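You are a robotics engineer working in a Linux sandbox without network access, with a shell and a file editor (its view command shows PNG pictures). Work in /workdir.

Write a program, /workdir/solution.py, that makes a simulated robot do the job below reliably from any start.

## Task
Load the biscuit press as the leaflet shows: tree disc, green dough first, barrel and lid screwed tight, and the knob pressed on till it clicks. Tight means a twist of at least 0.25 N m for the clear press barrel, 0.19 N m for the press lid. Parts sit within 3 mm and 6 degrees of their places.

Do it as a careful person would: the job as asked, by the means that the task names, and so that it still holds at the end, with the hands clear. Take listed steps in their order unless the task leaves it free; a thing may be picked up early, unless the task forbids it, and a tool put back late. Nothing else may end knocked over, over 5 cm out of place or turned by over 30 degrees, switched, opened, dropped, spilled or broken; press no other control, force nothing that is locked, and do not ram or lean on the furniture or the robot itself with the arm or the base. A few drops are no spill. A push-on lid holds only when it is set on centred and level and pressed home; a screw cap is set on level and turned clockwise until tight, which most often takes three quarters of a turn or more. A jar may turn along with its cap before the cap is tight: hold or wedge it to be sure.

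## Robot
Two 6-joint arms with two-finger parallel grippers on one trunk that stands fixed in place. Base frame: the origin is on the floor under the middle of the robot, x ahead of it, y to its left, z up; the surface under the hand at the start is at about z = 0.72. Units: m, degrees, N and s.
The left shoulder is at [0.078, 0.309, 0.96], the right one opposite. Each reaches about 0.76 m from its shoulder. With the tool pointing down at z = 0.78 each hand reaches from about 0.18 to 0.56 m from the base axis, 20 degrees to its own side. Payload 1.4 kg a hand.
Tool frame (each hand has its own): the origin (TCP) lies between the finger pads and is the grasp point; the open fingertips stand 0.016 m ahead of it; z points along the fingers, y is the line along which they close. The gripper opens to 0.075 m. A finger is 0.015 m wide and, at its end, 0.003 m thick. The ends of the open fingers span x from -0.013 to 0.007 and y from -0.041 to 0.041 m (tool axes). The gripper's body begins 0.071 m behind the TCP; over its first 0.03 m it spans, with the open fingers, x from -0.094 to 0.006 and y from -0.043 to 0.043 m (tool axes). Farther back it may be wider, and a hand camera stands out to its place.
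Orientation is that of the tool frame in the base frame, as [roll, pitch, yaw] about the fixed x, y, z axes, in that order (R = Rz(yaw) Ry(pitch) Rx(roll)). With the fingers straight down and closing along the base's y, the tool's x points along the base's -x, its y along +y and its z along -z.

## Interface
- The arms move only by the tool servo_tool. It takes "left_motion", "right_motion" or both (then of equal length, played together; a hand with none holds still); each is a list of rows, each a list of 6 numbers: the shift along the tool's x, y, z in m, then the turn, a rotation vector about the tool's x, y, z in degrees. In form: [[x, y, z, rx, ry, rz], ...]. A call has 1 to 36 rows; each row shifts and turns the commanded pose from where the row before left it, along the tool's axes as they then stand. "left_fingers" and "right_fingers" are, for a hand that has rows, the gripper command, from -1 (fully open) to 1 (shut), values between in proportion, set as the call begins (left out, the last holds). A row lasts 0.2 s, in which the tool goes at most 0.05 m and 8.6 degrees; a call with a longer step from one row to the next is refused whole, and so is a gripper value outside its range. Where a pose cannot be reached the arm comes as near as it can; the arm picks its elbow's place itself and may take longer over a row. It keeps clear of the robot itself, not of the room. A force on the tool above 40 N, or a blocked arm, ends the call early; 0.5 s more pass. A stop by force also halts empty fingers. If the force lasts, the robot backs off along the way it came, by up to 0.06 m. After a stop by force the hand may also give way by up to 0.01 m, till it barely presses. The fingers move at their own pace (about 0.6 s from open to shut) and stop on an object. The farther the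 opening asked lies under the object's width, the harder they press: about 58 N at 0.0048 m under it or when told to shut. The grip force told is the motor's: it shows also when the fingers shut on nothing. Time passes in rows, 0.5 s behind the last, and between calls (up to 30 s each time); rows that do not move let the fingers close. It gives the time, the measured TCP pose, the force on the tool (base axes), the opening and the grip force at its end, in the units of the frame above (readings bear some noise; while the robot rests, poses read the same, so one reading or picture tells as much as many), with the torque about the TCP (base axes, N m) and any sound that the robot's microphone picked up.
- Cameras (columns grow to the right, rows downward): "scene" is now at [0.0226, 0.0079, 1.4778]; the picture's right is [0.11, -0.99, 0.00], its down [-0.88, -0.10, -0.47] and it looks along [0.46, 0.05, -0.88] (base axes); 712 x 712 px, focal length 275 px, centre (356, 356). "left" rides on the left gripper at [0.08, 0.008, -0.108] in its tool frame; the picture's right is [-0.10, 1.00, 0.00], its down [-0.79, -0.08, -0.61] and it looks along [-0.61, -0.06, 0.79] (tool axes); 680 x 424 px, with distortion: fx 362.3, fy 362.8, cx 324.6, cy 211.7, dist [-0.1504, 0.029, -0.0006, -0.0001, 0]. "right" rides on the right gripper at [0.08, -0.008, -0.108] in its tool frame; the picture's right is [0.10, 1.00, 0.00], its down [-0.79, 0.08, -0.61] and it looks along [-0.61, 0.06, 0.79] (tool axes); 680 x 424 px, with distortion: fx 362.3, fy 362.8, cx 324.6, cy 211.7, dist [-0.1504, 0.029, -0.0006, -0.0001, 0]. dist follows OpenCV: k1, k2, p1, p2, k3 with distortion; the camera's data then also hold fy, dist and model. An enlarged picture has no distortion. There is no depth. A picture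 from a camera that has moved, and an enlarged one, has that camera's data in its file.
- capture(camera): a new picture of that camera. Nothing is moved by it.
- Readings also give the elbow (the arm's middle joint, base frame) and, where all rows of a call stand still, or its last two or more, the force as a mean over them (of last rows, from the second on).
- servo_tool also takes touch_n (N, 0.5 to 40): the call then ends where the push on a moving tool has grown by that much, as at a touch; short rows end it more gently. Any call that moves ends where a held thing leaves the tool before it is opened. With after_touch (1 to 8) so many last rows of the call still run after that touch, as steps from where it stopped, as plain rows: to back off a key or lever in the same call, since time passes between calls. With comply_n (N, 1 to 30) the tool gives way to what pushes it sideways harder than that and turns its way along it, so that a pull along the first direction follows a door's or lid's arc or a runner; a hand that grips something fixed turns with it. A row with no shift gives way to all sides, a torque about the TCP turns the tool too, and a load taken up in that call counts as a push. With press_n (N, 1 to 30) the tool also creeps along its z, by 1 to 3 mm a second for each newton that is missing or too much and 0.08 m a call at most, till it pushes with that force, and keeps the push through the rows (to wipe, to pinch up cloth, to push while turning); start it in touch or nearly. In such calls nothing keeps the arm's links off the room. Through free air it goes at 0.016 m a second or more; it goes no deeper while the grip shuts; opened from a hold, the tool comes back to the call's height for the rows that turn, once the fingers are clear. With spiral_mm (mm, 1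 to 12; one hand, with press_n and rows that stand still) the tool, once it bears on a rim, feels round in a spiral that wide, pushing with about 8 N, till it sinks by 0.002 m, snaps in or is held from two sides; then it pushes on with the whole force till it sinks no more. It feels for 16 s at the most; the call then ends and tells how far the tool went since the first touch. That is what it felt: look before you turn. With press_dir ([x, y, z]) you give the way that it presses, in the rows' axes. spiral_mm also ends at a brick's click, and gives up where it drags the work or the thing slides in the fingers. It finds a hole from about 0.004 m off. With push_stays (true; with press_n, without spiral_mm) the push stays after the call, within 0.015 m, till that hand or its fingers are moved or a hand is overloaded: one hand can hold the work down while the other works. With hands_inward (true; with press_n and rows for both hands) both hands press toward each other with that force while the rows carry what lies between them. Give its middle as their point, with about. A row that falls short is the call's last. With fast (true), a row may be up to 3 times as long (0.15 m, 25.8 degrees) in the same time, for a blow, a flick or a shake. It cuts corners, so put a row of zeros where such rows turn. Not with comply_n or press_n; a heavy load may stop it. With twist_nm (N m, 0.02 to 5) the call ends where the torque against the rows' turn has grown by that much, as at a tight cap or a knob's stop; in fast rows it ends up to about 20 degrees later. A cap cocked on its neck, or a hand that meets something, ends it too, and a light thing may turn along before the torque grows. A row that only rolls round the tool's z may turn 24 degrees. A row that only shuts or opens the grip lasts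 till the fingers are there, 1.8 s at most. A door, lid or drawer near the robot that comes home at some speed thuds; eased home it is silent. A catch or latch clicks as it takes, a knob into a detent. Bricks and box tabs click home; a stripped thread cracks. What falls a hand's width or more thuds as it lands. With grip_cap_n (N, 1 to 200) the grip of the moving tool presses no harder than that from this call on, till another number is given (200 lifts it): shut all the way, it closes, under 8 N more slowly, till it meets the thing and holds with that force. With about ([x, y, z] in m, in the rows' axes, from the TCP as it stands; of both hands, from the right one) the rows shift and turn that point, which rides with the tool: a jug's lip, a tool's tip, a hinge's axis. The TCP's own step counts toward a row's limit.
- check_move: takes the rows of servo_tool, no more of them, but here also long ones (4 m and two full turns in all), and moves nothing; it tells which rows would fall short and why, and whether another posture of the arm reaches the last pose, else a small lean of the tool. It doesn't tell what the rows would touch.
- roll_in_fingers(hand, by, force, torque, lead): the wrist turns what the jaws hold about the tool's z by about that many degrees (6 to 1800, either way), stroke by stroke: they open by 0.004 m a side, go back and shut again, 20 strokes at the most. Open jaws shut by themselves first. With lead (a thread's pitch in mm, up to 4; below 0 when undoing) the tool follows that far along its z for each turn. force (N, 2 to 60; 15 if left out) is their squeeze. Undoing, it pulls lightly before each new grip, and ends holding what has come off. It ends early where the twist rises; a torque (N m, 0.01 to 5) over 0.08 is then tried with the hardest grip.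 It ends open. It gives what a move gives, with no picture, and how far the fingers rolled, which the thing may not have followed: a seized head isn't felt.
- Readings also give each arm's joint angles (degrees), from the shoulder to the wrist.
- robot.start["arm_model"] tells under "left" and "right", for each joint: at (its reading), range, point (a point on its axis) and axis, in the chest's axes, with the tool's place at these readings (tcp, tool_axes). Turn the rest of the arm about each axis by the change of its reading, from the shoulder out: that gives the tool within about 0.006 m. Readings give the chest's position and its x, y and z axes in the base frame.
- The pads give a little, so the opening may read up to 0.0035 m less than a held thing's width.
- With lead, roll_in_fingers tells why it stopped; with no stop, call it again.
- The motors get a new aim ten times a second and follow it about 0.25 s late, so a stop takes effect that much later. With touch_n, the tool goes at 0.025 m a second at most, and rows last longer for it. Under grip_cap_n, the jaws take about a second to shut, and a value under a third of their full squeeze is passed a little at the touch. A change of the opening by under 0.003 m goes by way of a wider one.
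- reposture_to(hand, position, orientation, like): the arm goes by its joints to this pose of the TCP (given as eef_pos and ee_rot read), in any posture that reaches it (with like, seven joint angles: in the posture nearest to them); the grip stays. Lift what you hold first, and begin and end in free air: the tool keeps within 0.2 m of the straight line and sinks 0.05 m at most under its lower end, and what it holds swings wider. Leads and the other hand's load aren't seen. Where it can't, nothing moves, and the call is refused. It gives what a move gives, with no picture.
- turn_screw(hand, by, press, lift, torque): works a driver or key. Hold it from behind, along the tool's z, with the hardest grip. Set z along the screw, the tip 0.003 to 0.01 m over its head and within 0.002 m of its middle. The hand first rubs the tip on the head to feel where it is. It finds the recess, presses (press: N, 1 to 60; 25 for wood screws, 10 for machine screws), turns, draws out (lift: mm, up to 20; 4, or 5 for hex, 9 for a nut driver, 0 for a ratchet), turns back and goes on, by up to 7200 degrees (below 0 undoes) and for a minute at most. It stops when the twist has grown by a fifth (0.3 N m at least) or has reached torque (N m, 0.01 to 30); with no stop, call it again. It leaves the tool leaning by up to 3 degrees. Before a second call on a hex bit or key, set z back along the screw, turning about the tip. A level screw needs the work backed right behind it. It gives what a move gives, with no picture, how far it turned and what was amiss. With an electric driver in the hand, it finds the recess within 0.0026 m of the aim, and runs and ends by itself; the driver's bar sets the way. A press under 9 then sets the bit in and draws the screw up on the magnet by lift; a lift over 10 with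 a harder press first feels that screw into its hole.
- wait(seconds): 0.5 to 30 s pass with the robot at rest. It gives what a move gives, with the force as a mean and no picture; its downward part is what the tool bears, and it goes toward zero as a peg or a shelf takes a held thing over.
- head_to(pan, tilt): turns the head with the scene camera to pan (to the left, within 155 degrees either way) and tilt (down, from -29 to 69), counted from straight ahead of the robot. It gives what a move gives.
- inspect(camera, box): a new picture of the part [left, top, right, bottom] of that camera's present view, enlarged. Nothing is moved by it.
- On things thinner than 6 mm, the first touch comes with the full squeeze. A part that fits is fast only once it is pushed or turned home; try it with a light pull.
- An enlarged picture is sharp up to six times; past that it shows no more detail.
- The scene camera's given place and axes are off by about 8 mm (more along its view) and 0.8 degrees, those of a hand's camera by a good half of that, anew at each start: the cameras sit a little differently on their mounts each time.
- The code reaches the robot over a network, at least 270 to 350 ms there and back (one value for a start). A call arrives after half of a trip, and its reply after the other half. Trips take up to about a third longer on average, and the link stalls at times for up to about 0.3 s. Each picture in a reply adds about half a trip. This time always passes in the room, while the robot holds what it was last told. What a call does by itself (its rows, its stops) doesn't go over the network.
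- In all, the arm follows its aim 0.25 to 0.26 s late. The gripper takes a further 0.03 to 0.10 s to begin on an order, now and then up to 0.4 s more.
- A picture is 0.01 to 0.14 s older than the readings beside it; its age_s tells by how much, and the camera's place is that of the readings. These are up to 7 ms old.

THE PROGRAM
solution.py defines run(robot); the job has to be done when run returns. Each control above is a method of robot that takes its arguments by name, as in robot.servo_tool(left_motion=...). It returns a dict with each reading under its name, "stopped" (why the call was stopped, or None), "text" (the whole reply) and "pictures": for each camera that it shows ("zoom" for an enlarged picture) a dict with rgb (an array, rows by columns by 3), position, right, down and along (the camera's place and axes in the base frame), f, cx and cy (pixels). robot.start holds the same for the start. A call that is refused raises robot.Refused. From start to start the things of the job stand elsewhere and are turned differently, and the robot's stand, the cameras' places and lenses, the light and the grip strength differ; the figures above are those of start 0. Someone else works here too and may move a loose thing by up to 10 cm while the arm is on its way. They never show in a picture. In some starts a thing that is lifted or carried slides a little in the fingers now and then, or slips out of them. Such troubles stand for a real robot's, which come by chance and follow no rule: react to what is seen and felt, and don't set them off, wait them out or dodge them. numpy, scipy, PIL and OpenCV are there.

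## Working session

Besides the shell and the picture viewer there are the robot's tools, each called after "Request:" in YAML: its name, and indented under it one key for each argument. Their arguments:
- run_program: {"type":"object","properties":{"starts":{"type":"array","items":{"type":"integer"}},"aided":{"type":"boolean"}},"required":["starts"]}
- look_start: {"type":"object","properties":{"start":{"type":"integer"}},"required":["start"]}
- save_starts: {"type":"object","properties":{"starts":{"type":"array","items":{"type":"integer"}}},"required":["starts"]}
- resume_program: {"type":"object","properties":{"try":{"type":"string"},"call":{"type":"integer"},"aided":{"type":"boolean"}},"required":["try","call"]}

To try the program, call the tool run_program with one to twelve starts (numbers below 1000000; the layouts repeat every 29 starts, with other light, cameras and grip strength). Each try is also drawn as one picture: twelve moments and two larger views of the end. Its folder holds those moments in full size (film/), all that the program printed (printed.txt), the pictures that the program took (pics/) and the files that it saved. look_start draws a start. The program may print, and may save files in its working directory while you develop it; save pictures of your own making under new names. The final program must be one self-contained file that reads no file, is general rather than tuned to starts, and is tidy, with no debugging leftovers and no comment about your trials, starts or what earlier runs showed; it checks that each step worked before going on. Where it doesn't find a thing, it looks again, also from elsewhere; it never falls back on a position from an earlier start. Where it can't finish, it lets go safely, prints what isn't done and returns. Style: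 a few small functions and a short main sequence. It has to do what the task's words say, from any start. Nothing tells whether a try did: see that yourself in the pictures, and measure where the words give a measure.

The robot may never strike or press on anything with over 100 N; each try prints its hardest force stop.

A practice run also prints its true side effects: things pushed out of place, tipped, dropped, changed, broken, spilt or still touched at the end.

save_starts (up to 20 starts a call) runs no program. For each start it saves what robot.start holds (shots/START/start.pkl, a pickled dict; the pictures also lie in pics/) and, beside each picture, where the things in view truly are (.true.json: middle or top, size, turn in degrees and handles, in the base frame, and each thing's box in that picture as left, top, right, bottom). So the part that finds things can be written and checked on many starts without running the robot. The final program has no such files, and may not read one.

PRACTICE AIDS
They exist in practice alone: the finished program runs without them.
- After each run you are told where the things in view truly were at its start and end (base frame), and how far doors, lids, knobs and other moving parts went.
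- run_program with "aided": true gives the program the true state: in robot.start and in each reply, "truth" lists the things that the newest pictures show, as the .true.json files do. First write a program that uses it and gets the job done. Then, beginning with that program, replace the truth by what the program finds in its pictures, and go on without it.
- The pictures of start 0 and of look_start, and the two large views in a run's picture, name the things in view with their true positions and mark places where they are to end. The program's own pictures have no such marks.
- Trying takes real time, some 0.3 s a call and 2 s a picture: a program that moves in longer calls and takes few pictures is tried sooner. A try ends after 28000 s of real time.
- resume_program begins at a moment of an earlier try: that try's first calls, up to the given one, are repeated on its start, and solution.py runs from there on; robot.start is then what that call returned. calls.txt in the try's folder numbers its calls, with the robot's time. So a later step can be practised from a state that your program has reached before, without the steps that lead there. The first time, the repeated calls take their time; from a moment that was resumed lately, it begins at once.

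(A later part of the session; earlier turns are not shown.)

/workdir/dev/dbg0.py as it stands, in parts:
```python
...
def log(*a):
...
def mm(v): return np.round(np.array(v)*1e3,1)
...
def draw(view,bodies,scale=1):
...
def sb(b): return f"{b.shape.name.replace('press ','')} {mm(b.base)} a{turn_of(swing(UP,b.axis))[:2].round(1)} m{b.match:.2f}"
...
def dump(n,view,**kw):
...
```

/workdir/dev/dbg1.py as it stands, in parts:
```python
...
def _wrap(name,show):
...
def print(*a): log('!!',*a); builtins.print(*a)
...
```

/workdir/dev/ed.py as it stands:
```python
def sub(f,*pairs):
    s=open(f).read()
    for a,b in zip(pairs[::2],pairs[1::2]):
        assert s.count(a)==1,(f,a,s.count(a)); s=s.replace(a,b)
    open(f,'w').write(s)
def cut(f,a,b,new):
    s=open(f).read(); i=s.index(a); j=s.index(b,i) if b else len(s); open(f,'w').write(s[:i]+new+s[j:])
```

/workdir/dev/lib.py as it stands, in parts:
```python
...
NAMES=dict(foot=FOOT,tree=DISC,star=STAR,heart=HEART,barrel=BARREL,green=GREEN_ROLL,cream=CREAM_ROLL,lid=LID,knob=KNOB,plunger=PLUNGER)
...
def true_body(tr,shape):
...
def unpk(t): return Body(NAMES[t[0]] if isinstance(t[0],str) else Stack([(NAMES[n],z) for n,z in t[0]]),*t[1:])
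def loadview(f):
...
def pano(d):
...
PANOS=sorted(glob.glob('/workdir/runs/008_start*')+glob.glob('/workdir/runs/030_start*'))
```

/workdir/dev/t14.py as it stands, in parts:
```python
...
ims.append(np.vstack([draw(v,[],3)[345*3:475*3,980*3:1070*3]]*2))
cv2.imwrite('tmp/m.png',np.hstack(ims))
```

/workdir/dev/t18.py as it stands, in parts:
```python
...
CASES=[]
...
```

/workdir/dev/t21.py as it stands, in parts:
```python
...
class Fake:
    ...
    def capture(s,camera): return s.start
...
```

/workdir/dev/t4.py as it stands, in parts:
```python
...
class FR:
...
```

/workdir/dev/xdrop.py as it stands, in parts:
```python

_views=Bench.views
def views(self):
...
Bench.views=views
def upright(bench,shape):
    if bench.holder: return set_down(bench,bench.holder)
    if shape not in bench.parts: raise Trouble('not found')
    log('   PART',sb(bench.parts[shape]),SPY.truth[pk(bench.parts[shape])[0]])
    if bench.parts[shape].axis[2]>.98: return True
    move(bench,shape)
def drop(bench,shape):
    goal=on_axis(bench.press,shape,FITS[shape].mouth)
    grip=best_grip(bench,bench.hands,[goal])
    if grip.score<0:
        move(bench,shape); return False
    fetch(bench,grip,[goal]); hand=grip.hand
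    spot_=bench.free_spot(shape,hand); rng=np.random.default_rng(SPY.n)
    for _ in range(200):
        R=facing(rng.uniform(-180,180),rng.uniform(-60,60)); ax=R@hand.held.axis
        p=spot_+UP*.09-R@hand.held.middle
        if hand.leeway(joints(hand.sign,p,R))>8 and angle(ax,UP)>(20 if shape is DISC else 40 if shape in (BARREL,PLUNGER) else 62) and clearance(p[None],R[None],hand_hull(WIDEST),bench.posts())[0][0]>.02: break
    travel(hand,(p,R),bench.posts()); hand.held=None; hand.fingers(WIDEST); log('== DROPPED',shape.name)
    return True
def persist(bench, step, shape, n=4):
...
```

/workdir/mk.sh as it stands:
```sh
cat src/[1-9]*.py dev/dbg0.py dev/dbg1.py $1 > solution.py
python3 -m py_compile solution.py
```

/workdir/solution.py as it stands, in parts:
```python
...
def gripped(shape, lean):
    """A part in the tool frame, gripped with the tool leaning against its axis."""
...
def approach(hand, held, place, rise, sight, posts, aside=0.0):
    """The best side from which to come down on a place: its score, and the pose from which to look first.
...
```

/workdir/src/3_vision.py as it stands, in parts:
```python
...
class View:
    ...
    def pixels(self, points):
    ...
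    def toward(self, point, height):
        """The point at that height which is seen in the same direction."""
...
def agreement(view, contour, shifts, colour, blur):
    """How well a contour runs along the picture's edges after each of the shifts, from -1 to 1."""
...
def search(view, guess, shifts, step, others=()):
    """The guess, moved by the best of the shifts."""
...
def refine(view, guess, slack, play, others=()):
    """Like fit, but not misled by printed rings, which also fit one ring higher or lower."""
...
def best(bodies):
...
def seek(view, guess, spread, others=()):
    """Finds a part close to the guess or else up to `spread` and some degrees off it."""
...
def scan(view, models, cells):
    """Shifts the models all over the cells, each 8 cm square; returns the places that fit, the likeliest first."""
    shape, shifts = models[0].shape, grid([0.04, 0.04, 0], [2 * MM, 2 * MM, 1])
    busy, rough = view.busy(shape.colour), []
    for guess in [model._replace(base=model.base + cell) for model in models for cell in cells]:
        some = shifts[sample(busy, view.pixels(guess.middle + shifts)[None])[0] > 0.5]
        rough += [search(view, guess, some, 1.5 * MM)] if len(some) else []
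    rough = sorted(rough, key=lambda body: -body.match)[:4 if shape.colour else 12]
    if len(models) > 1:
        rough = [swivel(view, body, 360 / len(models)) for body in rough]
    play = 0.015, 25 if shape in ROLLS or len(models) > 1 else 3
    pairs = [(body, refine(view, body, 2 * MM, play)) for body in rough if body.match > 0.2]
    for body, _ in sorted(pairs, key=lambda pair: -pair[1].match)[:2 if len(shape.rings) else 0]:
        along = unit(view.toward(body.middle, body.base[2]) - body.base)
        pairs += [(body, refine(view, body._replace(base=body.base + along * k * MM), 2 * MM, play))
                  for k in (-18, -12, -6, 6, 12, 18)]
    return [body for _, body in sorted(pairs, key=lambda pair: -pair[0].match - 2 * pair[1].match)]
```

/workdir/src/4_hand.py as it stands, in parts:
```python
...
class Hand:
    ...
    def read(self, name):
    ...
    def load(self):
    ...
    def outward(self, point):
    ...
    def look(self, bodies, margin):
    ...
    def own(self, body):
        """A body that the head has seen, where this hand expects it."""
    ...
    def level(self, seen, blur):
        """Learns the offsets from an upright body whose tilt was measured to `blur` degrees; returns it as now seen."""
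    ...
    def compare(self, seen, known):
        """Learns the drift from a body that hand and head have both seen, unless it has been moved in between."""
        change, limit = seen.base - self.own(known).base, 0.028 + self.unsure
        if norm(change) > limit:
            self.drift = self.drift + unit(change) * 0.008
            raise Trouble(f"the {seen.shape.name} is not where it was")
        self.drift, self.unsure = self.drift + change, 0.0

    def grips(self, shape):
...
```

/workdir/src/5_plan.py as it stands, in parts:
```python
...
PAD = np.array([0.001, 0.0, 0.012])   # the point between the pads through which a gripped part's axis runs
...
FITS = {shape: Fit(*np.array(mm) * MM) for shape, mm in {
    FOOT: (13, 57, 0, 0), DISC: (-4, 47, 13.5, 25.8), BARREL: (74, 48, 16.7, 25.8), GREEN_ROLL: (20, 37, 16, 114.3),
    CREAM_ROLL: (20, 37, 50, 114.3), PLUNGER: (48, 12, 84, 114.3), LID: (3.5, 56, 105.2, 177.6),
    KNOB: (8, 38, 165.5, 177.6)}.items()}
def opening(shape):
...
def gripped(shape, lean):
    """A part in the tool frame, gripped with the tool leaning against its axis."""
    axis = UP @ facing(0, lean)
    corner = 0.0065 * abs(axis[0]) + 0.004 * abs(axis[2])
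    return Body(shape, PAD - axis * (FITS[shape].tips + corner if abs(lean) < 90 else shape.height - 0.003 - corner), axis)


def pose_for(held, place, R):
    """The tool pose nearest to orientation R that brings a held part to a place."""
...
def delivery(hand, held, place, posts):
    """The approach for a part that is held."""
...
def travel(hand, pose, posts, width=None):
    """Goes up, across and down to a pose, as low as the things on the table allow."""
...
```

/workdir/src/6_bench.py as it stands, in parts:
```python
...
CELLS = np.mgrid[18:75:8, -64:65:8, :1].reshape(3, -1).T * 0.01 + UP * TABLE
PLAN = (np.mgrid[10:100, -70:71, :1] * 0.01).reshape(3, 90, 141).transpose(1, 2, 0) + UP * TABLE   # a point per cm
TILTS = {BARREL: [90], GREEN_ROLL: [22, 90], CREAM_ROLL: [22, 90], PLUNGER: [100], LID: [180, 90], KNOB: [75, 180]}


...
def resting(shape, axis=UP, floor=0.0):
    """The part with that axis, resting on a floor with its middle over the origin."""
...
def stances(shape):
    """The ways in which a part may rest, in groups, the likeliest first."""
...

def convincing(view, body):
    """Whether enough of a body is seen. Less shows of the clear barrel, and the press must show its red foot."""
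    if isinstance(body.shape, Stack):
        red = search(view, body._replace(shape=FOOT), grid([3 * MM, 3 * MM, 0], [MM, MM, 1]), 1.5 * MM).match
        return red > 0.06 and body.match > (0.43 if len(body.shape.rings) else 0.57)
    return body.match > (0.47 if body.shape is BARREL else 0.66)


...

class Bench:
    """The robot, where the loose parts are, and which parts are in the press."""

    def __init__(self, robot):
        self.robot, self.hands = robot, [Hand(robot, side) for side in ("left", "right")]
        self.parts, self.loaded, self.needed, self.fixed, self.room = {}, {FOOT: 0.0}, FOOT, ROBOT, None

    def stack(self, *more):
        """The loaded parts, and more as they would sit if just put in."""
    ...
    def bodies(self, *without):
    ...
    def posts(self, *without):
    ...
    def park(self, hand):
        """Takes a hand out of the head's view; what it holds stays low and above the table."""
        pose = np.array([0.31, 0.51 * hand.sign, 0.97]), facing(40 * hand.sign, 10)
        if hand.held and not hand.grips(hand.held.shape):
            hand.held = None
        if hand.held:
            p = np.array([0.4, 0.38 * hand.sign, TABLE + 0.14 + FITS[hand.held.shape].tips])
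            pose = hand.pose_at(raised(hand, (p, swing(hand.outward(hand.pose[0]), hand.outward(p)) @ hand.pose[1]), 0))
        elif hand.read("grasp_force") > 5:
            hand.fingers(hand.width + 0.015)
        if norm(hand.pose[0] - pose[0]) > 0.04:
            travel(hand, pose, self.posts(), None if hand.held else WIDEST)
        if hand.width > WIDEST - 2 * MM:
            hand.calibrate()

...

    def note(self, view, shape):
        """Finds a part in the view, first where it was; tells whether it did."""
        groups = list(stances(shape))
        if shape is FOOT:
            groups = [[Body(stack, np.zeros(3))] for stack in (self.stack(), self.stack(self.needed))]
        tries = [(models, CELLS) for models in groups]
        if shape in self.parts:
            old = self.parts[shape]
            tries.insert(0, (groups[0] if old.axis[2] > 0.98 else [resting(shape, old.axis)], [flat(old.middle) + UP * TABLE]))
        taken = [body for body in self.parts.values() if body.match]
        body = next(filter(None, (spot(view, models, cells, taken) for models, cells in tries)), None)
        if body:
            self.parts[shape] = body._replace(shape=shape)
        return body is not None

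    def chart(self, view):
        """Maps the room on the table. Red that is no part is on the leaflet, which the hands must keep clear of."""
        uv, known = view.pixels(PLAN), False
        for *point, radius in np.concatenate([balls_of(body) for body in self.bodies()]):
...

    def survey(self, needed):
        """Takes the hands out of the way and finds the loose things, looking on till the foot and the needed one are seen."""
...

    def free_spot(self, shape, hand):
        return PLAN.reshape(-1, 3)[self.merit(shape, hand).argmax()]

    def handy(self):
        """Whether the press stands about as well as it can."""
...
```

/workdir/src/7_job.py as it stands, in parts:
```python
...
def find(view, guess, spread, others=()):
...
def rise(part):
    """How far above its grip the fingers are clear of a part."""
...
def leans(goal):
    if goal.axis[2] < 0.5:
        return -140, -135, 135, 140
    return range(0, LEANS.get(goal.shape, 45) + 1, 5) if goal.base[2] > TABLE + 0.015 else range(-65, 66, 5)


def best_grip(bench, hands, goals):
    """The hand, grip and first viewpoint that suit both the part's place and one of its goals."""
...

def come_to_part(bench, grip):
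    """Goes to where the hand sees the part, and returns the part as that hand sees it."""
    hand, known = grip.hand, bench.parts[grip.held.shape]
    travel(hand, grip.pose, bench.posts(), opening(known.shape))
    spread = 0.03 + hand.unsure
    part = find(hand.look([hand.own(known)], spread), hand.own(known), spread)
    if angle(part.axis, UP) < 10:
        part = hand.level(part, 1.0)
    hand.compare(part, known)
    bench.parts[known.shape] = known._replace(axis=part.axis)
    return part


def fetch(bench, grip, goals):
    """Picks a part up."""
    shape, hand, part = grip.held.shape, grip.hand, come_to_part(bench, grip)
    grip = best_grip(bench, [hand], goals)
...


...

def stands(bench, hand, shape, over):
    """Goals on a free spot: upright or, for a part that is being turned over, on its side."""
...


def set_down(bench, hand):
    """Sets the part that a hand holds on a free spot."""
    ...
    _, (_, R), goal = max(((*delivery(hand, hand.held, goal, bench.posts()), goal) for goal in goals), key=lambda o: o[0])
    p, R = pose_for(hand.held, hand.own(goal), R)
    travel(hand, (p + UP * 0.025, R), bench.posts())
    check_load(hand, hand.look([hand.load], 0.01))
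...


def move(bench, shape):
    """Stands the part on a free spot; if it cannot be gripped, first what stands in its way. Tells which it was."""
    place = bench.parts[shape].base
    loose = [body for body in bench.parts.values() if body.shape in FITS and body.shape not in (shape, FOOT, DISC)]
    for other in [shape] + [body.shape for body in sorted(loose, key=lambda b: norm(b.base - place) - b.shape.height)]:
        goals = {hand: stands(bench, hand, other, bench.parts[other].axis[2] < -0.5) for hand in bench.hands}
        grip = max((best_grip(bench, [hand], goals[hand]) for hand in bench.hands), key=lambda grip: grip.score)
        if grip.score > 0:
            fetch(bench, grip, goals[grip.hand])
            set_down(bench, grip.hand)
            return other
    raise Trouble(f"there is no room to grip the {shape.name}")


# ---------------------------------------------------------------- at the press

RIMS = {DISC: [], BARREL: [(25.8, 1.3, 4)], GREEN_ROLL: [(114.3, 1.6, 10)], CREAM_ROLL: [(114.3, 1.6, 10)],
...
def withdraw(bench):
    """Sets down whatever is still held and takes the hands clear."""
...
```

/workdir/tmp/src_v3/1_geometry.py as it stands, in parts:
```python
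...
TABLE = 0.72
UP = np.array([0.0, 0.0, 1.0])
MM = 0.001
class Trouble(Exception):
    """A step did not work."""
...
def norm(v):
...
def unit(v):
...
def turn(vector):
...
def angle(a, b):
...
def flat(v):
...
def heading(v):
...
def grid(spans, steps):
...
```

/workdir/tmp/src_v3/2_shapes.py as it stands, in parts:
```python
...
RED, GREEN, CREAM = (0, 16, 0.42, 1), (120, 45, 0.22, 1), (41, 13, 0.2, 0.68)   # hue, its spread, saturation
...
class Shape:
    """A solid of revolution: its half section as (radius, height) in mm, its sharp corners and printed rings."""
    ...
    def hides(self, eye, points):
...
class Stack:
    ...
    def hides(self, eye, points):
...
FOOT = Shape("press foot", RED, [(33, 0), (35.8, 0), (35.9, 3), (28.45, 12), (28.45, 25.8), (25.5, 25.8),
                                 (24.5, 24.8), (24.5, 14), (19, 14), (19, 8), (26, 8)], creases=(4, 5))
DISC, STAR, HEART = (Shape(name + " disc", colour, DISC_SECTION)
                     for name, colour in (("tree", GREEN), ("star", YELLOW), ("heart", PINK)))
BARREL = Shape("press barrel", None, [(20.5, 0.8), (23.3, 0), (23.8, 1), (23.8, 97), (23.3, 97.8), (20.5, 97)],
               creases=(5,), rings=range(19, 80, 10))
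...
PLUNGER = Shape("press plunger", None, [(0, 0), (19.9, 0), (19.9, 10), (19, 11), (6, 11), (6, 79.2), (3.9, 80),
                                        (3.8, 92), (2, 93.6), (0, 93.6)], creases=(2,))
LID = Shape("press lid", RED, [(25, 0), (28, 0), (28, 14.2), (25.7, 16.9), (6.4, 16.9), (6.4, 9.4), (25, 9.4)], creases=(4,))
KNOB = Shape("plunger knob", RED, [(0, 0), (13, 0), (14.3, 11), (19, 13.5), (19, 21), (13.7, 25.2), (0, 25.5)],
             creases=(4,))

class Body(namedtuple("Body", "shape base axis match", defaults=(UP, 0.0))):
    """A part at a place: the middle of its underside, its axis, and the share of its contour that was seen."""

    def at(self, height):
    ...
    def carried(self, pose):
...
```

```bash
cd /workdir && python3 - <<'E'
exec(open('dev/ed.py').read())
cut('src/2_shapes.py','KNOB = Shape(','\n\nclass Body','''KNOB = Shape("plunger knob", RED, [(4.3, 0), (13, 0), (14.3, 11), (19, 13.5), (19, 21), (13.7, 25.2), (0, 25.5),
                                   (0, 12), (4.3, 12)], creases=(1, 4))
''')
sub('src/5_plan.py','''    return Body(shape, PAD - axis * (FITS[shape].tips + corner if abs(lean) < 90 else shape.height - 0.003 - corner), axis)''',
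'''    height = min(FITS[shape].tips + corner, shape.height - 0.003 - corner if abs(lean) > 70 else 1)
    return Body(shape, PAD - axis * height, axis)''')
sub('src/6_bench.py','''TILTS = {BARREL: [90], GREEN_ROLL: [22, 90], CREAM_ROLL: [22, 90], PLUNGER: [100], LID: [180, 90], KNOB: [75, 180]}
''','''TILTS = {BARREL: [90], GREEN_ROLL: [22, 90], CREAM_ROLL: [22, 90], PLUNGER: [100], LID: [180, 90], KNOB: [180, 64]}
SURE = {BARREL: 0.37, PLUNGER: 0.62, CREAM_ROLL: 0.6}   # these show less of their contours than the others
''')
cut('src/6_bench.py','def convincing(','class Bench','''def proof(view, body):
    """How surely a body is seen, by edges of all directions; 1 or more is sure. The press must show its red foot."""
    if isinstance(body.shape, Stack):
        red = search(view, body._replace(shape=FOOT), grid([3 * MM, 3 * MM, 0], [MM, MM, 1]), 1.5 * MM).match
        return (red > 0.06) * body.match / (0.43 if len(body.shape.rings) else 0.57)
    contour = body.contour(view.eye, 1.5 * MM)
    sectors = heading((contour[1] @ view.R).T) // 45
    edges = [agreement(view, [c[sectors == k] for c in contour], np.zeros((1, 3)), None, 0.5) for k in set(sectors)]
    return (body.match + 2 * np.mean(edges)) / 3 / SURE.get(body.shape, 0.68) + 0.03 * (body.axis[2] > 0.98)


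def spot(view, groups, cells, taken):
    """The part resting like one of the models in the cells, clear of the bodies that are taken, with its proof as match."""
    found = [groups[0][0]]
    for models in groups:
        for body in scan(view, models, cells):
            axis = body.axis if angle(body.axis, UP) > 12 else UP
            middle = view.toward(body.middle, TABLE + models[0].middle[2])
            if norm(middle - body.middle) < 0.05 and all(norm(flat(middle - other.middle)) > 0.03 for other in taken):
                hidden = any(other.hides(view.eye, middle[None])[0] for other in taken)
                found.append(Body(body.shape, middle - axis * body.shape.height / 2, axis, proof(view, body) - 0.2 * hidden))
    return best(found)


def likeliest(view, body):
    """The body, or the same part resting there in another way if that is seen more surely."""
    groups = stances(body.shape) if body.shape.colour and body.shape in TILTS and body.match < 0.9 else []
    rivals = [rival for models in groups for rival in scan(view, models, [body.middle - models[0].middle])]
    return max([body, *rivals], key=lambda rival: proof(view, rival) + 0.03 * (rival is body))


''')
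cut('src/6_bench.py','    def note(','    def chart(','''    def note(self, view, shape):
        """Finds a part in the view: where it was, near there, or anywhere; tells whether it did."""
        groups, tries = list(stances(shape)), []
        if shape is FOOT:
            groups = [[Body(stack, np.zeros(3))] for stack in (self.stack(), self.stack(self.needed))]
        if shape in self.parts:
            old = self.parts[shape]
            place, model = flat(old.middle) + UP * TABLE, groups[0] if old.axis[2] > 0.98 else [resting(shape, old.axis)]
            tries = [([model], [place], 1), (groups, place + grid([0.08, 0.08, 0], [0.08, 0.08, 1]), 0.85)]
        taken = [self.press if body.shape is FOOT else body for body in self.parts.values() if body.match]
        for some, cells, least in tries + [([models], CELLS, 1) for models in groups]:
            body = spot(view, some, cells, taken)
            if body.match > (1 if shape is FOOT else least):
                self.parts[shape] = body._replace(shape=shape)
                return True
        return False

''')
sub('src/6_bench.py','''        if hand.held and not hand.grips(hand.held.shape):
            hand.held = None
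''','''        if hand.held and not hand.grips(hand.held.shape):
            self.parts[hand.held.shape], hand.held = Body(hand.held.shape, flat(hand.load.middle) + UP * TABLE), None
''')
cut('src/3_vision.py','    pairs = [(body, refine','','''    found = [refine(view, body, 2 * MM, play) for body in rough if body.match > 0.2]
    for body in sorted(found, key=lambda body: -body.match)[:2 if len(shape.rings) else 0]:
        along = unit(view.toward(body.middle, body.base[2]) - body.base if len(models) < 2 else np.cross(body.axis, UP))
        found += [refine(view, body._replace(base=body.base + along * k * MM), 2 * MM, play) for k in (-18, -12, -6, 6, 12, 18)]
    return found


''')
sub('src/3_vision.py','returns the places that fit, the likeliest first.','returns the bodies that fit best.')
sub('src/7_job.py','        return -140, -135, 135, 140\n','        return [sign * lean for lean in range(45, 146, 10) for sign in (-1, 1)]\n')
cut('src/7_job.py','def come_to_part(','def fetch(','''def come_to_part(bench, grip):
    """Goes to where the hand sees the part, and returns the part as that hand sees it."""
    hand, known = grip.hand, bench.parts[grip.held.shape]
    travel(hand, grip.pose, bench.posts(), opening(known.shape))
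    view = hand.look([hand.own(known)], 0.03 + hand.unsure)
    part = likeliest(view, find(view, hand.own(known), 0.03 + hand.unsure))
    if angle(part.axis, UP) < 10:
        part = hand.level(part, 1.0)
    hand.compare(part, known)
    bench.parts[known.shape] = part._replace(base=known.middle - part.axis * part.shape.height / 2)
    if angle(part.axis, known.axis) > 30:
        raise Trouble(f"the {part.shape.name} lies another way")
    return part


''')
sub('src/4_hand.py','change, limit = seen.base - self.own(known).base,','change, limit = seen.middle - self.own(known).middle,')
cut('src/7_job.py','def stands(','def set_down(','''def stands(bench, hand, shape, lying):
    """Goals on a free spot: upright, or lying crosswise, from where the hand can stand the part up."""
    place, axes = bench.free_spot(shape, hand), [UP]
    if lying:
        yaws = heading(hand.outward(place)) + np.array([-110, -85, 85, 110])
        axes = turn(yaws[:, None] * UP) @ turn([0, max(TILTS[shape][-1], 78), 0]) @ UP
    return [resting(shape, axis).carried((place, np.eye(3))) for axis in axes]


''')
cut('src/7_job.py','def set_down(','    p, R = pose_for(hand.held, hand.own(goal), R)\n    travel','''def set_down(bench, hand, goals=None):
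    """Sets the part that a hand holds down at one of the goals, or else on any free spot."""
    goals = goals or stands(bench, hand, hand.held.shape, hand.held.shape in TILTS and hand.held.axis[2] > -0.35)
    _, (_, R), goal = max(((*delivery(hand, hand.held, goal, bench.posts()), goal) for goal in goals), key=lambda o: o[0])
''')
cut('src/7_job.py','def move(','# ---------------------------------------------------------------- at the press','''def move(bench, shape):
    """Stands the part on a free spot, or else lays it there, or else moves what is in its way. Tells what was moved."""
    part = bench.parts[shape]
    near = [body for body in bench.bodies(shape, FOOT, DISC, STAR, HEART) if norm(body.middle - part.middle) < 0.2]
    for body in [part] + sorted(near, key=lambda body: norm(body.middle - part.middle) - body.shape.height):
        for lying in [False] * int(body.axis[2] > -0.5) + [True] * int(body.axis[2] < 0.8):
            goals = {hand: stands(bench, hand, body.shape, lying) for hand in bench.hands}
            grip = max((best_grip(bench, [hand], goals[hand]) for hand in bench.hands), key=lambda grip: grip.score)
            if grip.score > 0:
                fetch(bench, grip, goals[grip.hand])
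                set_down(bench, grip.hand, goals[grip.hand])
                return body.shape
    raise Trouble(f"there is no room to grip the {shape.name}")


''')
E
cat dev/t4.py; cat dev/t12.py
```

```text
exec(open('/workdir/dev/lib.py').read())
import json
class FR:
    def __init__(s,k): s.start=pickle.load(open(f'shots/{k}/start.pkl','rb'))
    def capture(s,camera): return s.start
def truth(k):
    T={}
    for f in glob.glob(f'shots/{k}/pics/*.true.json'):
        d=json.load(open(f))
        for t in (d if isinstance(d,list) else d['things']): T[t['name']]=t
    if os.path.exists(f'runs/008_start{k}/truth.pkl'):
        for t in pickle.load(open(f'runs/008_start{k}/truth.pkl','rb')): T[t['name']]=t
    return list(T.values())
if __name__=='__main__':
  for k in range(19):
    r=FR(k); hands=[Hand(r,s) for s in ('left','right')]; T=truth(k); B={s:true_body(T,s) for s in NAMES.values()}; B={s:b for s,b in B.items() if b}
    o=''; t0=time.time()
    for s in FITS:
        if s not in B: o+=' --'; continue
        part=B.pop(s); posts=np.concatenate([posts_of(b) for b in B.values()]+[np.zeros((0,4))])
        res=[(approach(h,gripped(s,l),part,s.height-FITS[s].tips+.018,part.base,posts),h,l) for h in hands for l in range(0,61,5)]
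        (sc,pose),h,l=max(res,key=lambda x:x[0][0]-abs(x[2]-15)/8); p,R=pose_for(gripped(s,l),part,pose[1])
        ap,ab=clearance(p[None],R[None],hand_hull(opening(s)),posts)
        o+=f" | {s.name.replace('press ','').replace('plunger k','k')[:3]} {h.side[0]}{l} c{ap[0]*1e3:.0f} f{leeway(joints(h.sign,p,R)):.0f}"
    print(k,o,[t['centre'][:2] for t in T if 'board' in t['name']],round(time.time()-t0,1))
exec(open('/workdir/dev/lib.py').read())
for d in PANOS[int(sys.argv[1])::int(sys.argv[2])]:
    v,tr=pano(d); o=d.split('start')[1]+':'; t=true_body(tr,BARREL)
    if 'pano' in str(os.listdir(d)): v.rgb[:,712:]*=np.median(v.rgb[:,708:712].mean(1)/v.rgb[:,712:716].mean(1),0)
    for j in ([0,0,0],[.0211,.0307,0],[.0505,.0114,0]):
        f=scan(v,[Body(BARREL,UP*0)],CELLS+j); bad=[b for b in f if norm(flat(b.base-t.base))>.07]
        o+=f" {'!!' if norm(f[0].base-t.base)>.04 else ''}{f[0].match*100:.0f}/{max([b.match for b in bad]+[0])*100:.0f}"
    print(o)
```

```bash
cd /workdir && python3 - <<'E'
exec(open('dev/ed.py').read())
sub('src/7_job.py','max(TILTS[shape][-1], 78)','max(TILTS[shape][-1], 85)',
'part = likeliest(view, find(view, hand.own(known), 0.03 + hand.unsure))','part = find(view, likeliest(view, seek(view, hand.own(known), 0.03 + hand.unsure)), 0.01)')
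E
cat > dev/t22.py <<'E'
# first surveys on all panoramas: proofs and errors
exec(open('/workdir/dev/t4.py').read().split("if __name__")[0])
Bench.park=lambda *a:None
for d in PANOS[int(sys.argv[1])::2]:
    k=int(d.split('start')[1])%29; v,tr=pano(d)
    if 'pano' in str(os.listdir(d)): v.rgb[:,712:]*=np.median(v.rgb[:,708:712].mean(1)/v.rgb[:,712:716].mean(1),0)
    b=Bench(FR(k)); b.views=lambda:[v]; t0=time.time(); b.survey(FOOT); t1=time.time(); P=dict(b.parts); b.survey(FOOT); o=''
    E={s:p.middle-true_body(tr,s).middle for s,p in P.items() if true_body(tr,s)}; m=np.median(list(E.values()),0)
    for n,s in NAMES.items(): o+=f' {n[:3]}'+(f'{P[s].match*100:.0f}'+(f'/{b.parts[s].match*100:.0f}' if b.parts[s].match<P[s].match-.1 else '')+('!!' if s in E and norm(E[s]-m)>.013 else '')+(f't{angle(P[s].axis,UP):.0f}' if P[s].axis[2]<.99 else '') if s in P else '--')
    print(d.split('start')[1],o,round(t1-t0,1),round(time.time()-t1,1))
E
python3 dev/t22.py 0 > tmp/a & python3 dev/t22.py 1 > tmp/b; wait; cat tmp/a tmp/b
```

```text
0  foo131 tre126 sta148 hea144 bar126 gre131t21 cre148 lid140 kno133 plu130 6.2 0.9
12  foo148 tre122 sta147 hea136 bar166 gre134 cre158 lid139 kno138 plu130 6.5 1.0
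14  foo146 tre133 sta147 hea142 bar170 gre132 cre152 lid141 kno137 plu129 5.6 1.1
16  foo142 tre131 sta147 hea140 bar132 gre125 cre157 lid139 kno136 plu124 6.4 1.0
4  foo148 tre122 sta148 hea141 bar141 gre126 cre152 lid140 kno140 plu130 6.8 0.9
7  foo146 tre119 sta146 hea143 bar173 gre117 cre135 lid141 kno125 plu119 5.5 1.1
31  foo147 tre104 sta145 hea139 bar117 gre119 cre139 lid137 kno133 plu109 5.7 1.0
34  foo145 tre132 sta148 hea140 bar147 gre129 cre151 lid140 kno139 plu132 6.4 0.9
39  foo156 tre119 sta147 hea140 bar153 gre118 cre130 lid140 kno138 plu135 6.2 1.0
44  foo144 tre120 sta139 hea136 bar149 gre117 cre145 lid138 kno136 plu125 7.6 1.0
47  foo142 tre129 sta147 hea146 bar151 gre139 cre147 lid142 kno138 plu129 6.5 1.0
1  foo144 tre138 sta147 hea138 bar157 gre127 cre153 lid136 kno142 plu128 6.1 0.9
13  foo139 tre131 sta148 hea144 bar165 gre114t14 cre141 lid137 kno141 plu120 5.7 1.1
15  foo151 tre125 sta146 hea141 bar154 gre141 cre140 lid139 kno135 plu131 7.4 1.0
17  foo145 tre136 sta147 hea146 bar157 gre131 cre150 lid139 kno139 plu108 6.6 1.0
6  foo145 tre128 sta146 hea145 bar148 gre131 cre150 lid132 kno131 plu128 5.8 1.0
9  foo146 tre132 sta147 hea140 bar141 gre123 cre109 lid136 kno138 plu123 5.9 1.1
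32  foo134 tre127 sta148 hea137 bar144 gre135 cre144 lid139 kno140 plu132 6.8 1.0
37  foo152 tre115 sta148 hea145 bar154 gre128 cre149 lid140 kno138 plu130 6.3 0.9
40  foo139 tre137 sta148 hea146 bar157 gre135 cre140!! lid128 kno143 plu121 6.2 1.1
45  foo144 tre122 sta147 hea141 bar139 gre133 cre150 lid141 kno140 plu122 7.3 1.0
```

```bash
cd /workdir && cat > dev/t23.py <<'E'
import sys; part=int(sys.argv[1])
exec(open('/workdir/dev/t18.py').read()); exec(open('/workdir/dev/t4.py').read().split("if __name__")[0].split('\n',1)[1])
CASES+=[('/workdir/runs/035_start7/v360.pkl',PLUNGER,np.array([.42,-.28,.732]),100),('/workdir/runs/035_start7/v427.pkl',PLUNGER,np.array([.42,-.28,.732]),100)]
for f,shape,c,t in sorted(CASES,key=lambda k:(k[1].name,k[3]))[part::2]:
    v,r=loadview(f); b=Bench(FR(0)); b.parts={unpk(x['found']).shape:unpk(x['found']) for x in r['rec']}
    b.parts[shape]=Body(shape,flat(c)+[.06,.05,.72]); t0=time.time(); ok=b.note(v,shape); p=b.parts[shape]
    print(f[-11:-4],shape.name[-7:],t,ok,f't{angle(p.axis,UP):.0f} m{p.match:.2f} e{norm(p.middle-c)*1e3:.0f} {time.time()-t0:.0f}s',end=' | ')
E
python3 dev/t23.py 0 > tmp/a & python3 dev/t23.py 1 > tmp/b; wait; cat tmp/a tmp/b; tail -3 runs/036_start1/calls.txt
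```

```text
t8/v143 gh roll 0 True t0 m1.47 e25 1s | 11/v057 gh roll 180 True t0 m1.52 e21 1s | t3/v373 gh roll 180 True t0 m1.41 e4 1s | t1/v115 gh roll 180 True t0 m1.28 e5 1s | t2/v186 gh roll 180 True t0 m1.21 e10 1s | t5/v376 gh roll 180 True t0 m1.32 e6 1s | t2/v335 er knob 0 True t0 m1.28 e11 1s | t8/v116 er knob 0 True t0 m1.39 e22 1s | t5/v353 er knob 63 True t62 m1.35 e8 1s | t1/v140 er knob 180 True t0 m1.40 e10 1s | t2/v284  barrel 0 True t0 m1.38 e9 9s | t1/v185  barrel 90 True t90 m1.56 e8 6s | t2/v259  barrel 90 True t91 m1.39 e9 8s | t8/v060  barrel 90 True t91 m1.44 e21 5s | 11/v107  barrel 180 True t0 m1.51 e7 6s | t2/v357 ess lid 0 True t0 m1.38 e11 0s | t1/v090 ess lid 180 True t179 m1.36 e5 0s | t3/v077 ess lid 180 True t180 m1.36 e10 0s | t5/v270 plunger 0 True t0 m1.33 e5 2s | t1/v286 plunger 100 True t102 m1.33 e6 2s | t2/v064 plunger 100 True t105 m0.87 e134 2s | t5/v214 plunger 100 True t101 m1.05 e5 1s | t7/v360 plunger 100 True t99 m1.03 e16 1s | t1/v064 gh roll 180 True t0 m1.56 e6 1s | t2/v212 gh roll 180 True t0 m1.38 e11 1s | t5/v324 gh roll 180 True t0 m1.43 e5 1s | 11/v323 gh roll 180 True t0 m1.19 e20 1s | t3/v055 gh roll 180 True t0 m1.18 e3 1s | t8/v168 gh roll 180 True t0 m1.36 e21 1s | t3/v128 er knob 0 True t0 m1.42 e5 0s | t3/v100 er knob 63 True t63 m0.98 e3 0s | t2/v308 er knob 66 True t66 m1.10 e11 0s | 11/v136 er knob 180 True t180 m1.24 e10 1s | t3/v204  barrel 0 True t0 m1.23 e2 1s | 11/v082  barrel 90 False t0 m0.00 e82 43s | t3/v176  barrel 90 True t90 m1.27 e3 6s | t1/v211  barrel 180 True t0 m1.59 e7 5s | t8/v088  barrel 180 True t0 m1.69 e20 5s | t8/v316 ess lid 0 True t0 m1.36 e21 1s | 11/v299 ess lid 180 True t180 m1.30 e2 0s | t5/v299 ess lid 180 True t180 m1.30 e5 0s | t1/v234 plunger 100 True t102 m1.34 e7 3s | 11/v165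 plunger 100 True t101 m1.21 e5 1s | t3/v258 plunger 100 True t100 m1.49 e4 3s | t8/v192 plunger 100 True t101 m1.23 e23 2s | t7/v427 plunger 100 True t102 m1.06 e15 2s | 370 617.0 s servo_tool
371 618.3 s servo_tool
372 618.6 s inspect
```

```bash
cd /workdir && cat > dev/t20.py <<'E'
import sys; sys.argv.append('x')
exec(open('/workdir/dev/t18.py').read())
ims=[]
for f,shape,c,t in CASES:
    if f[-15:-4] in ('tart11/v082',):
        v,r=loadview(f); print(c)
        bs=scan(v,list(stances(shape))[1],[flat(c)+UP*TABLE])
        for b in sorted(bs,key=lambda b:-proof(v,b))[:6]: print(sb(b),mm(v.toward(b.middle,.744)),round(proof(v,b),2))
        b=max(bs,key=lambda b:proof(v,b)); contour = b.contour(v.eye, 1.5 * MM); sectors = heading((contour[1] @ v.R).T) // 45
        print([(k,(sectors==k).sum(),agreement(v, [c[sectors == k] for c in contour], np.zeros((1, 3)), None, 0.5)[0].round(2)) for k in set(sectors)].__repr__().replace('np.float64','').replace('np.int64',''))
        u,w=(v.pixels(b.middle)*3).astype(int); ims.append(np.hstack([draw(v,x,3)[w-160:w+160,u-220:u+220] for x in ([],[b])]))
cv2.imwrite('tmp/m.png',np.hstack(ims))
E
python3 dev/t20.py
```

```text
[ 0.383 -0.201  0.744]
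barrel [ 394.2 -148.1  753.5] a[ 81.  -29.9] m0.50 [ 383.5 -197.3  744. ] 0.82
barrel [ 394.2 -148.1  753.5] a[ 81.  -29.9] m0.49 [ 383.5 -197.3  744. ] 0.82
barrel [ 397.9 -149.3  752.8] a[ 82.  -27.9] m0.52 [ 388.  -198.7  744. ] 0.81
barrel [ 397.9 -149.3  752.9] a[ 82.  -27.9] m0.52 [ 388.  -198.7  744. ] 0.81
barrel [ 387.7 -145.7  753.8] a[ 81.  -30.5] m0.55 [ 376.6 -194.7  744. ] 0.76
barrel [ 387.8 -145.7  753.8] a[ 81.  -30.5] m0.55 [ 376.6 -194.7  744. ] 0.76
[((0.0), (448), (0.33)), ((1.0), (7), (-0.06)), ((2.0), (70), (0.02)), ((3.0), (11), (0.04)), ((-1.0), (13), (0.05)), ((-4.0), (302), (0.2)), ((-3.0), (9), (0.24)), ((-2.0), (67), (0.83))]
```

View /workdir/tmp/m.png

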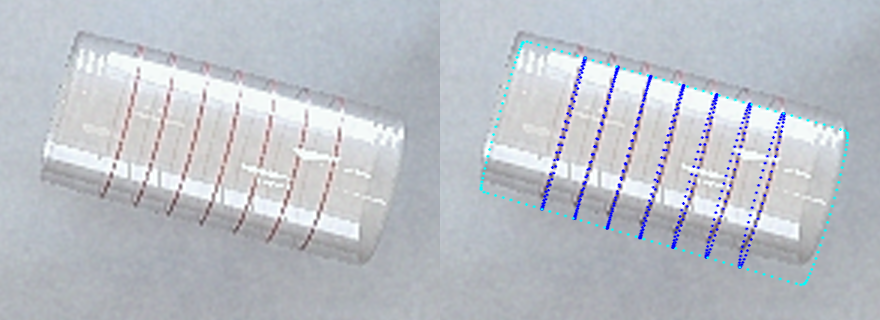

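```bash
cd /workdir && python3 - <<'E'
exec(open('dev/ed.py').read())
sub('src/6_bench.py','SURE = {BARREL: 0.37, PLUNGER: 0.62, CREAM_ROLL: 0.6}   # these show less of their contours than the others',
'WEIGHTS = {BARREL: (1.6, 0.8), PLUNGER: (0.54, 1.08), CREAM_ROLL: (0.55, 1.1)}   # these show less than the others',
'''    return (body.match + 2 * np.mean(edges)) / 3 / SURE.get(body.shape, 0.68) + 0.03 * (body.axis[2] > 0.98)''',
'''    return np.dot(WEIGHTS.get(body.shape, (0.5, 1)), (body.match, np.mean(edges))) + 0.03 * (body.axis[2] > 0.98)''',
'[0.08, 0.08, 1]), 0.85)','[0.08, 0.08, 1]), 0.92)')
E
cat > dev/xgo.py <<'E'

def _run(robot):
    bench = Bench(robot); bench.loaded[DISC]=.0135
    steps = [(load, BARREL), (tighten, BARREL), (load, GREEN_ROLL), (load, CREAM_ROLL),
             (load, PLUNGER), (load, LID), (tighten, LID), (load, KNOB)]
    while steps and persist(bench, *steps[0]):
        del steps[0]
    withdraw(bench)
    print("not done: " + ", ".join(f"{step.__name__} {shape.name}" for step, shape in steps) if steps else "done")
E
sh mk.sh dev/xgo.py
```

```text
(no output)
```

Request:
resume_program:
  try: "036_start1"
  call: 371
  aided: true

```text
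start 1: the program crashed; ended at 744 s after 70 calls; force stops 0; side effects: press barrel is still touched; picture: runs/037_start1/film.png
truly, at the start (base frame, m): biscuit press foot middle [0.413, 0.009, 0.733], turned -49.0 degrees; tree disc middle [0.365, 0.343, 0.741], turned -101.0 degrees; green dough roll middle [0.68, 0.175, 0.737], turned -79.0 degrees; press plunger middle [0.506, 0.097, 0.767], turned 123.0 degrees; clear press barrel middle [0.536, -0.056, 0.769], turned -134.0 degrees; press lid middle [0.47, 0.177, 0.728], turned 81.0 degrees; plunger knob middle [0.274, -0.21, 0.733], turned 170.0 degrees; star disc middle [0.349, 0.265, 0.741], turned -101.0 degrees; disc holder middle [0.365, 0.343, 0.73], turned -11.0 degrees; heart disc middle [0.381, 0.422, 0.741], turned -101.0 degrees; dough board middle [0.56, 0.31, 0.724], turned 0.0 degrees
truly, at the end (base frame, m): biscuit press foot middle [0.344, -0.003, 0.734], turned -61.0 degrees; tree disc middle [0.344, -0.003, 0.736], turned -130.0 degrees; green dough roll middle [0.271, 0.198, 0.737], turned -30.0 degrees; press plunger middle [0.409, 0.151, 0.732], turned 149.0 degrees; clear press barrel middle [0.343, -0.003, 0.79], turned 130.0 degrees; plunger knob middle [0.382, -0.07, 0.733], turned -5.0 degrees; star disc middle [0.349, 0.265, 0.741], turned -101.0 degrees; disc holder middle [0.365, 0.343, 0.73], turned -11.0 degrees; icing pen pack middle [0.45, -0.84, 0.75], turned -95.0 degrees; sprinkle tin middle [0.36, -0.88, 0.753], turned -90.0 degrees
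Traceback (most recent call last):
  File "solution.py", line 1398, in run
    import time; SPY=Spy(robot); t0=time.time(); _run(SPY); log('real',round(time.time()-t0),'cpu',round(time.process_time()))
                                                 ~~~~^^^^^
  File "solution.py", line 1404, in _run
    while steps and persist(bench, *steps[0]):
                    ~~~~~~~^^^^^^^^^^^^^^^^^^
  File "solution.py", line 1271, in persist
    if step(bench, shape):
       ~~~~^^^^^^^^^^^^^^
  File "solution.py", line 1358, in g
    return f(*a,**k)
  File "solution.py", line 1232, in tighten
    twists += stroke(hand, (30 if shape is BARREL else 26) + 2 * min(len(twists), 3))
              ~~~~~~^^^^^^^^^^^^^^^^^^^^^^^^^^^^^^^^^^^^^^^^^^^^^^^^^^^^^^^^^^^^^^^^^
  File "solution.py", line 1352, in g
    r=f(*a,**k); show(r,*a,**k); return r
                 ~~~~^^^^^^^^^^
TypeError: <lambda>() missing 1 required positional argument: 'felt'
```

```bash
cd /workdir && sed -i "s/^_wrap('stroke'.*/_wrap('stroke',lambda r,hand,push:log('   FELT',np.round(np.array(r)*100).astype(int)) if r else 0)/" dev/dbg1.py && cat >> dev/dbg1.py <<'E'
_wrap('likeliest',lambda r,view,body:log('   LIKE',sb(body),round(proof(view,body),2),'->',sb(r),round(proof(view,r),2)) if r is not body else 0)
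_views=Bench.views
def views(self):
    for k,v in enumerate(_views(self)):
        if k: dump(SPY.n,v,rec=[],truth=dict(SPY.truth)); log(f'   view{k}@{SPY.n}')
        yield v
Bench.views=views
E
python3 - <<'E'
exec(open('dev/ed.py').read())
cut('dev/xdrop.py','_views=Bench.views','def upright','')
E
sh mk.sh dev/xgo.py
```

```text
(no output)
```

Request:
resume_program:
  try: "036_start1"
  call: 371
  aided: true

```text
start 1: the program ran to its end; ended at 1391 s after 491 calls; force stops 0; side effects: none; picture: runs/038_start1/film.png
truly, at the start (base frame, m): biscuit press foot middle [0.413, 0.009, 0.733], turned -49.0 degrees; tree disc middle [0.365, 0.343, 0.741], turned -101.0 degrees; green dough roll middle [0.68, 0.175, 0.737], turned -79.0 degrees; press plunger middle [0.506, 0.097, 0.767], turned 123.0 degrees; clear press barrel middle [0.536, -0.056, 0.769], turned -134.0 degrees; press lid middle [0.47, 0.177, 0.728], turned 81.0 degrees; plunger knob middle [0.274, -0.21, 0.733], turned 170.0 degrees; star disc middle [0.349, 0.265, 0.741], turned -101.0 degrees; disc holder middle [0.365, 0.343, 0.73], turned -11.0 degrees; heart disc middle [0.381, 0.422, 0.741], turned -101.0 degrees; dough board middle [0.56, 0.31, 0.724], turned 0.0 degrees
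truly, at the end (base frame, m): biscuit press foot middle [0.334, 0.002, 0.733], turned -110.0 degrees; tree disc middle [0.334, 0.003, 0.735], turned -179.0 degrees; green dough roll middle [0.333, 0.003, 0.754], turned -14.0 degrees; cream dough roll middle [0.336, 0.002, 0.788], turned 21.0 degrees; press plunger middle [0.427, 0.113, 0.732], turned 2.0 degrees; clear press barrel middle [0.334, 0.002, 0.786], turned 71.0 degrees; press lid middle [0.407, 0.246, 0.728], turned 165.0 degrees; plunger knob middle [0.382, -0.07, 0.733], turned -5.0 degrees; heart disc middle [0.381, 0.422, 0.741], turned -101.0 degrees; disc holder middle [0.365, 0.343, 0.73], turned -11.0 degrees; star disc middle [0.349, 0.265, 0.741], turned -101.0 degrees; dough board middle [0.56, 0.31, 0.724], turned 0.0 degrees; icing pen pack middle [0.45, -0.84, 0.75], turned -95.0 degrees; sprinkle tin middle [0.36, -0.88, 0.753], turned -90.0 degrees
not done: load press plunger, load press lid, tighten press lid, load plunger knob
```

```bash
cd /workdir; python3 dev/sm.py 038; awk '/== fetch press plunger/{c++} c>=1 && c<=2' runs/038_start1/log.txt | grep -E "^ |==|plunger" | sed "s/ T\[[^]]*\]//" | cut -c1-150 | head -48; grep -o "|barrel[^|]*" runs/038_start1/log.txt | tail -1
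```

```text
038_start1 | bar r10 x5 z21.3 | T z20.5 z20.7 z19.1 z17.7 z16.1 [51 50] z16.2 | gre l10 x4 z16. | cre l15 x3 z50. | plu l95down | plu l85down | plu l85down | plu l85down | plu l85down | plu l85down | plu l85down | plu l85down | plu l85down | plu l85down 
   !!@491 load plunger, load lid, tighten lid, load knob real 799 cpu 115
== fetch press plunger
   see@239 plunger [398.3 107.1 738.2] a[-91.2 42.6] m0.91 d [1.6 0.4 -3.7]
   see@239 plunger [398.3 107.1 738.1] a[-91.2 42.6] m0.92 d [-0. -0.1 -0.1]
   drift [9.9 -7.7 -0.2] -> [11.5 -7.3 -4.] offs [0. -0. -0. -2. -0.3 1.3]
   GRIP l 95 s48
   see@242 plunger [398.9 107.8 738.] a[-91. 42.4] m0.90 d [0.7 0.7 -0.1]
== set_down 
#247 t986.4 l [419.3 124.4 813.2] F[-2 2 0] w10.8 g60 |plunger [413, 115, 805] y140.0 t100
#249 t988.5 l [420.4 123.3 766.8] F[-1 0 1] w10.8 g59 |plunger [413, 114, 759] y139.0 t100
   see@250 plunger [396.3 67.3 765.2] a[-97.3 54.7] m0.70 d [-1.2 -6.2 0.8]
#252 t991.1 l [423.8 125.2 749.4] F[0 0 4] w10.8 g59 |plunger [417, 118, 740] y146.0 t89
#254 t993.6 l [424.4 124.7 750.4] F[-1 1 0] w75.0 g0 {'left_fingers': -1.0} |plunger [420, 121, 732] y135.0 t100
   survey@261 foot143 lid119 knob143 star149 heart140 plunger137
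   GRIP l 0 s-inf
   GRIP l 65 s-51
   GRIP r 65 s-inf
   GRIP l 85 s46
   GRIP r 125 s-68
== fetch press plunger
   see@264 plunger [398.9 79.5 741.6] a[-83.4 58.7] m0.76 d [-3.2 -1.8 3.2]
   see@264 plunger [398.9 79.5 741.5] a[-83.4 58.7] m0.78 d [0. 0. -0.1]
   drift [11.7 -7.3 -3.2] -> [8.6 -9. -0.1] offs [0. -0. -0. -2. -0.3 1.3]
   GRIP l 85 s47
   see@267 plunger [400. 81.4 742.4] a[-84.1 58.2] m0.84 d [1.1 2. 0.9]
#271 t1025.1 l [426.2 132.3 742.7] F[-2 1 1] w10.6 g58 {'left_fingers': 1.0} |plunger [419, 121, 732] y136.0 t100
== set_down 
#273 t1029.3 l [381.5 136.9 783.8] F[3 -1 -2] w10.6 g59 |plunger [380, 125, 776] y165.0 t97
#275 t1031.2 l [382.5 136. 762.9] F[2 0 -1] w10.6 g59 |plunger [381, 123, 755] y166.0 t98
#276 inspect |plunger [381, 124, 755] y166.0 t98
   see@276 plunger [382.6 75.3 761.2] a[-99. 14.] m0.78 d [-0.1 0.2 -1.5]
#278 t1034.0 l [381.6 134.9 740.1] F[-1 1 3] w10.6 g59 |plunger [380, 122, 733] y165.0 t99
#280 t1036.5 l [382.6 134.2 740.6] F[1 0 0] w74.7 g0 {'left_fingers': -1.0} |plunger [396, 122, 732] y28.0 t100
   survey@286 foot145 lid122 knob143 star149 heart140 plunger126
   GRIP l 30 s-462
   GRIP l 65 s-55
   GRIP r 65 s-inf
   GRIP l 85 s48
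   GRIP r 135 s38
|barrel [334, 2, 786] y71.0 t180
```

```bash
cd /workdir && python3 - <<'E'
exec(open('dev/ed.py').read())
cut('src/6_bench.py','    def free_spot(','    def handy(','''    def free_spots(self, shape, hand):
        """Up to five places, well apart, where a part may be put; the best first."""
        merit, spots = self.merit(shape, hand), []
        least = merit.max() - 0.15
        while len(spots) < 5 and merit.max() > least:
            spots.append(PLAN.reshape(-1, 3)[merit.argmax()])
            merit -= norm(PLAN - spots[-1]) < 0.1
        return spots

''')
cut('src/7_job.py','def stands(','    _, (_, R), goal =','''def stands(bench, hand, part):
    """Upright goals on free spots; a part that lies needs a choice of them."""
    return [Body(part.shape, place) for place in bench.free_spots(part.shape, hand)[:1 if part.axis[2] > 0.8 else None]]


def beds(bench, hand, part):
    """Goals on free spots where the part lies so that the hand can stand it up from there."""
    tilt, posts = max(TILTS[part.shape][-1], 85), bench.posts(part.shape)
    goals = [resting(part.shape, turn(UP * yaw) @ turn([0, tilt, 0]) @ UP).carried((place, np.eye(3)))
             for place in bench.free_spots(part.shape, hand) for yaw in range(0, 360, 30)]
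    grips = [gripped(part.shape, sign * (tilt - 40)) for sign in (-1, 1)]
    return sorted(goals, key=lambda goal: max(approach(hand, held, goal, rise(goal), goal.base, posts)[0] for held in grips))[-8:]


def set_down(bench, hand, goals=None):
    """Sets the part that a hand holds down at one of the goals, or else on any free spot."""
    goals = goals or (beds if hand.held.shape in TILTS and hand.held.axis[2] > -0.35 else stands)(bench, hand, hand.held)
''')
sub('src/7_job.py','''        for lying in [False] * int(body.axis[2] > -0.5) + [True] * int(body.axis[2] < 0.8):
            goals = {hand: stands(bench, hand, body.shape, lying) for hand in bench.hands}''','''        for places in [stands] * int(body.axis[2] > -0.5) + [beds] * int(body.axis[2] < 0.8):
            goals = {hand: places(bench, hand, body) for hand in bench.hands}''')
sub('dev/xdrop.py','bench.free_spot(shape,hand)','bench.free_spots(shape,hand)[0]')
E
cat > dev/xgo.py <<'E'

def _run(robot):
    bench = Bench(robot); T=SPY.truth; SPY.head_to(pan=0,tilt=60); SPY.capture(camera='scene')
    steps = [(set_out, FOOT), (load, DISC), (load, BARREL), (tighten, BARREL), (load, GREEN_ROLL), (load, CREAM_ROLL),
             (load, PLUNGER), (load, LID), (tighten, LID), (load, KNOB)][FROM:]
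    for s in FITS:
        if s is not FOOT and not any(x is s and f.__name__=='load' for f,x in steps): bench.loaded[s]=FITS[s].seat
    while steps and persist(bench, *steps[0]):
        del steps[0]
    withdraw(bench)
    print("not done: " + ", ".join(f"{step.__name__} {shape.name}" for step, shape in steps) if steps else "done")
E
echo 'sh mk.sh "dev/xgo.py $2"; echo "FROM=$1" >> solution.py' > go.sh; sh go.sh 6; grep -E "^#23[0-7] |survey@23" runs/038_start1/log.txt | cut -c1-120; sed -n '370,376p;602,610p' runs/038_start1/calls.txt; head -3 runs/038_start1/calls.txt
```

```text
#230 t956.7 l [305.9 504.2 967.7] F[3 2 2] T[-0.02, -0.03, 0.01] w75.0 g0 {'left_fingers': -1.0} 
   survey@233 foot142 plunger134 lid122 knob143 star149 heart140
#235 t971.4 l [422.1 184. 818.7] F[1 0 1] T[0.03, 0.02, 0.03] w42.0 g0 {'left_fingers': -0.11999999999999988} 
#237 t973.1 l [415.5 160. 809.8] F[-2 1 0] T[0.03, -0.03, 0.03] w42.0 g0 {'left_fingers': -0.11999999999999988} 
370 617.0 s servo_tool
371 618.3 s servo_tool
372 618.6 s capture
373 619.1 s capture
374 619.7 s capture
375 620.3 s check_move
376 625.1 s servo_tool
602 958.0 s head_to
603 958.4 s inspect
604 958.9 s inspect
605 963.4 s check_move
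606 971.4 s servo_tool
607 971.8 s check_move
608 973.1 s servo_tool
609 974.3 s servo_tool
610 974.7 s inspect
1 0.2 s capture
2 0.7 s capture
3 1.3 s check_move
```

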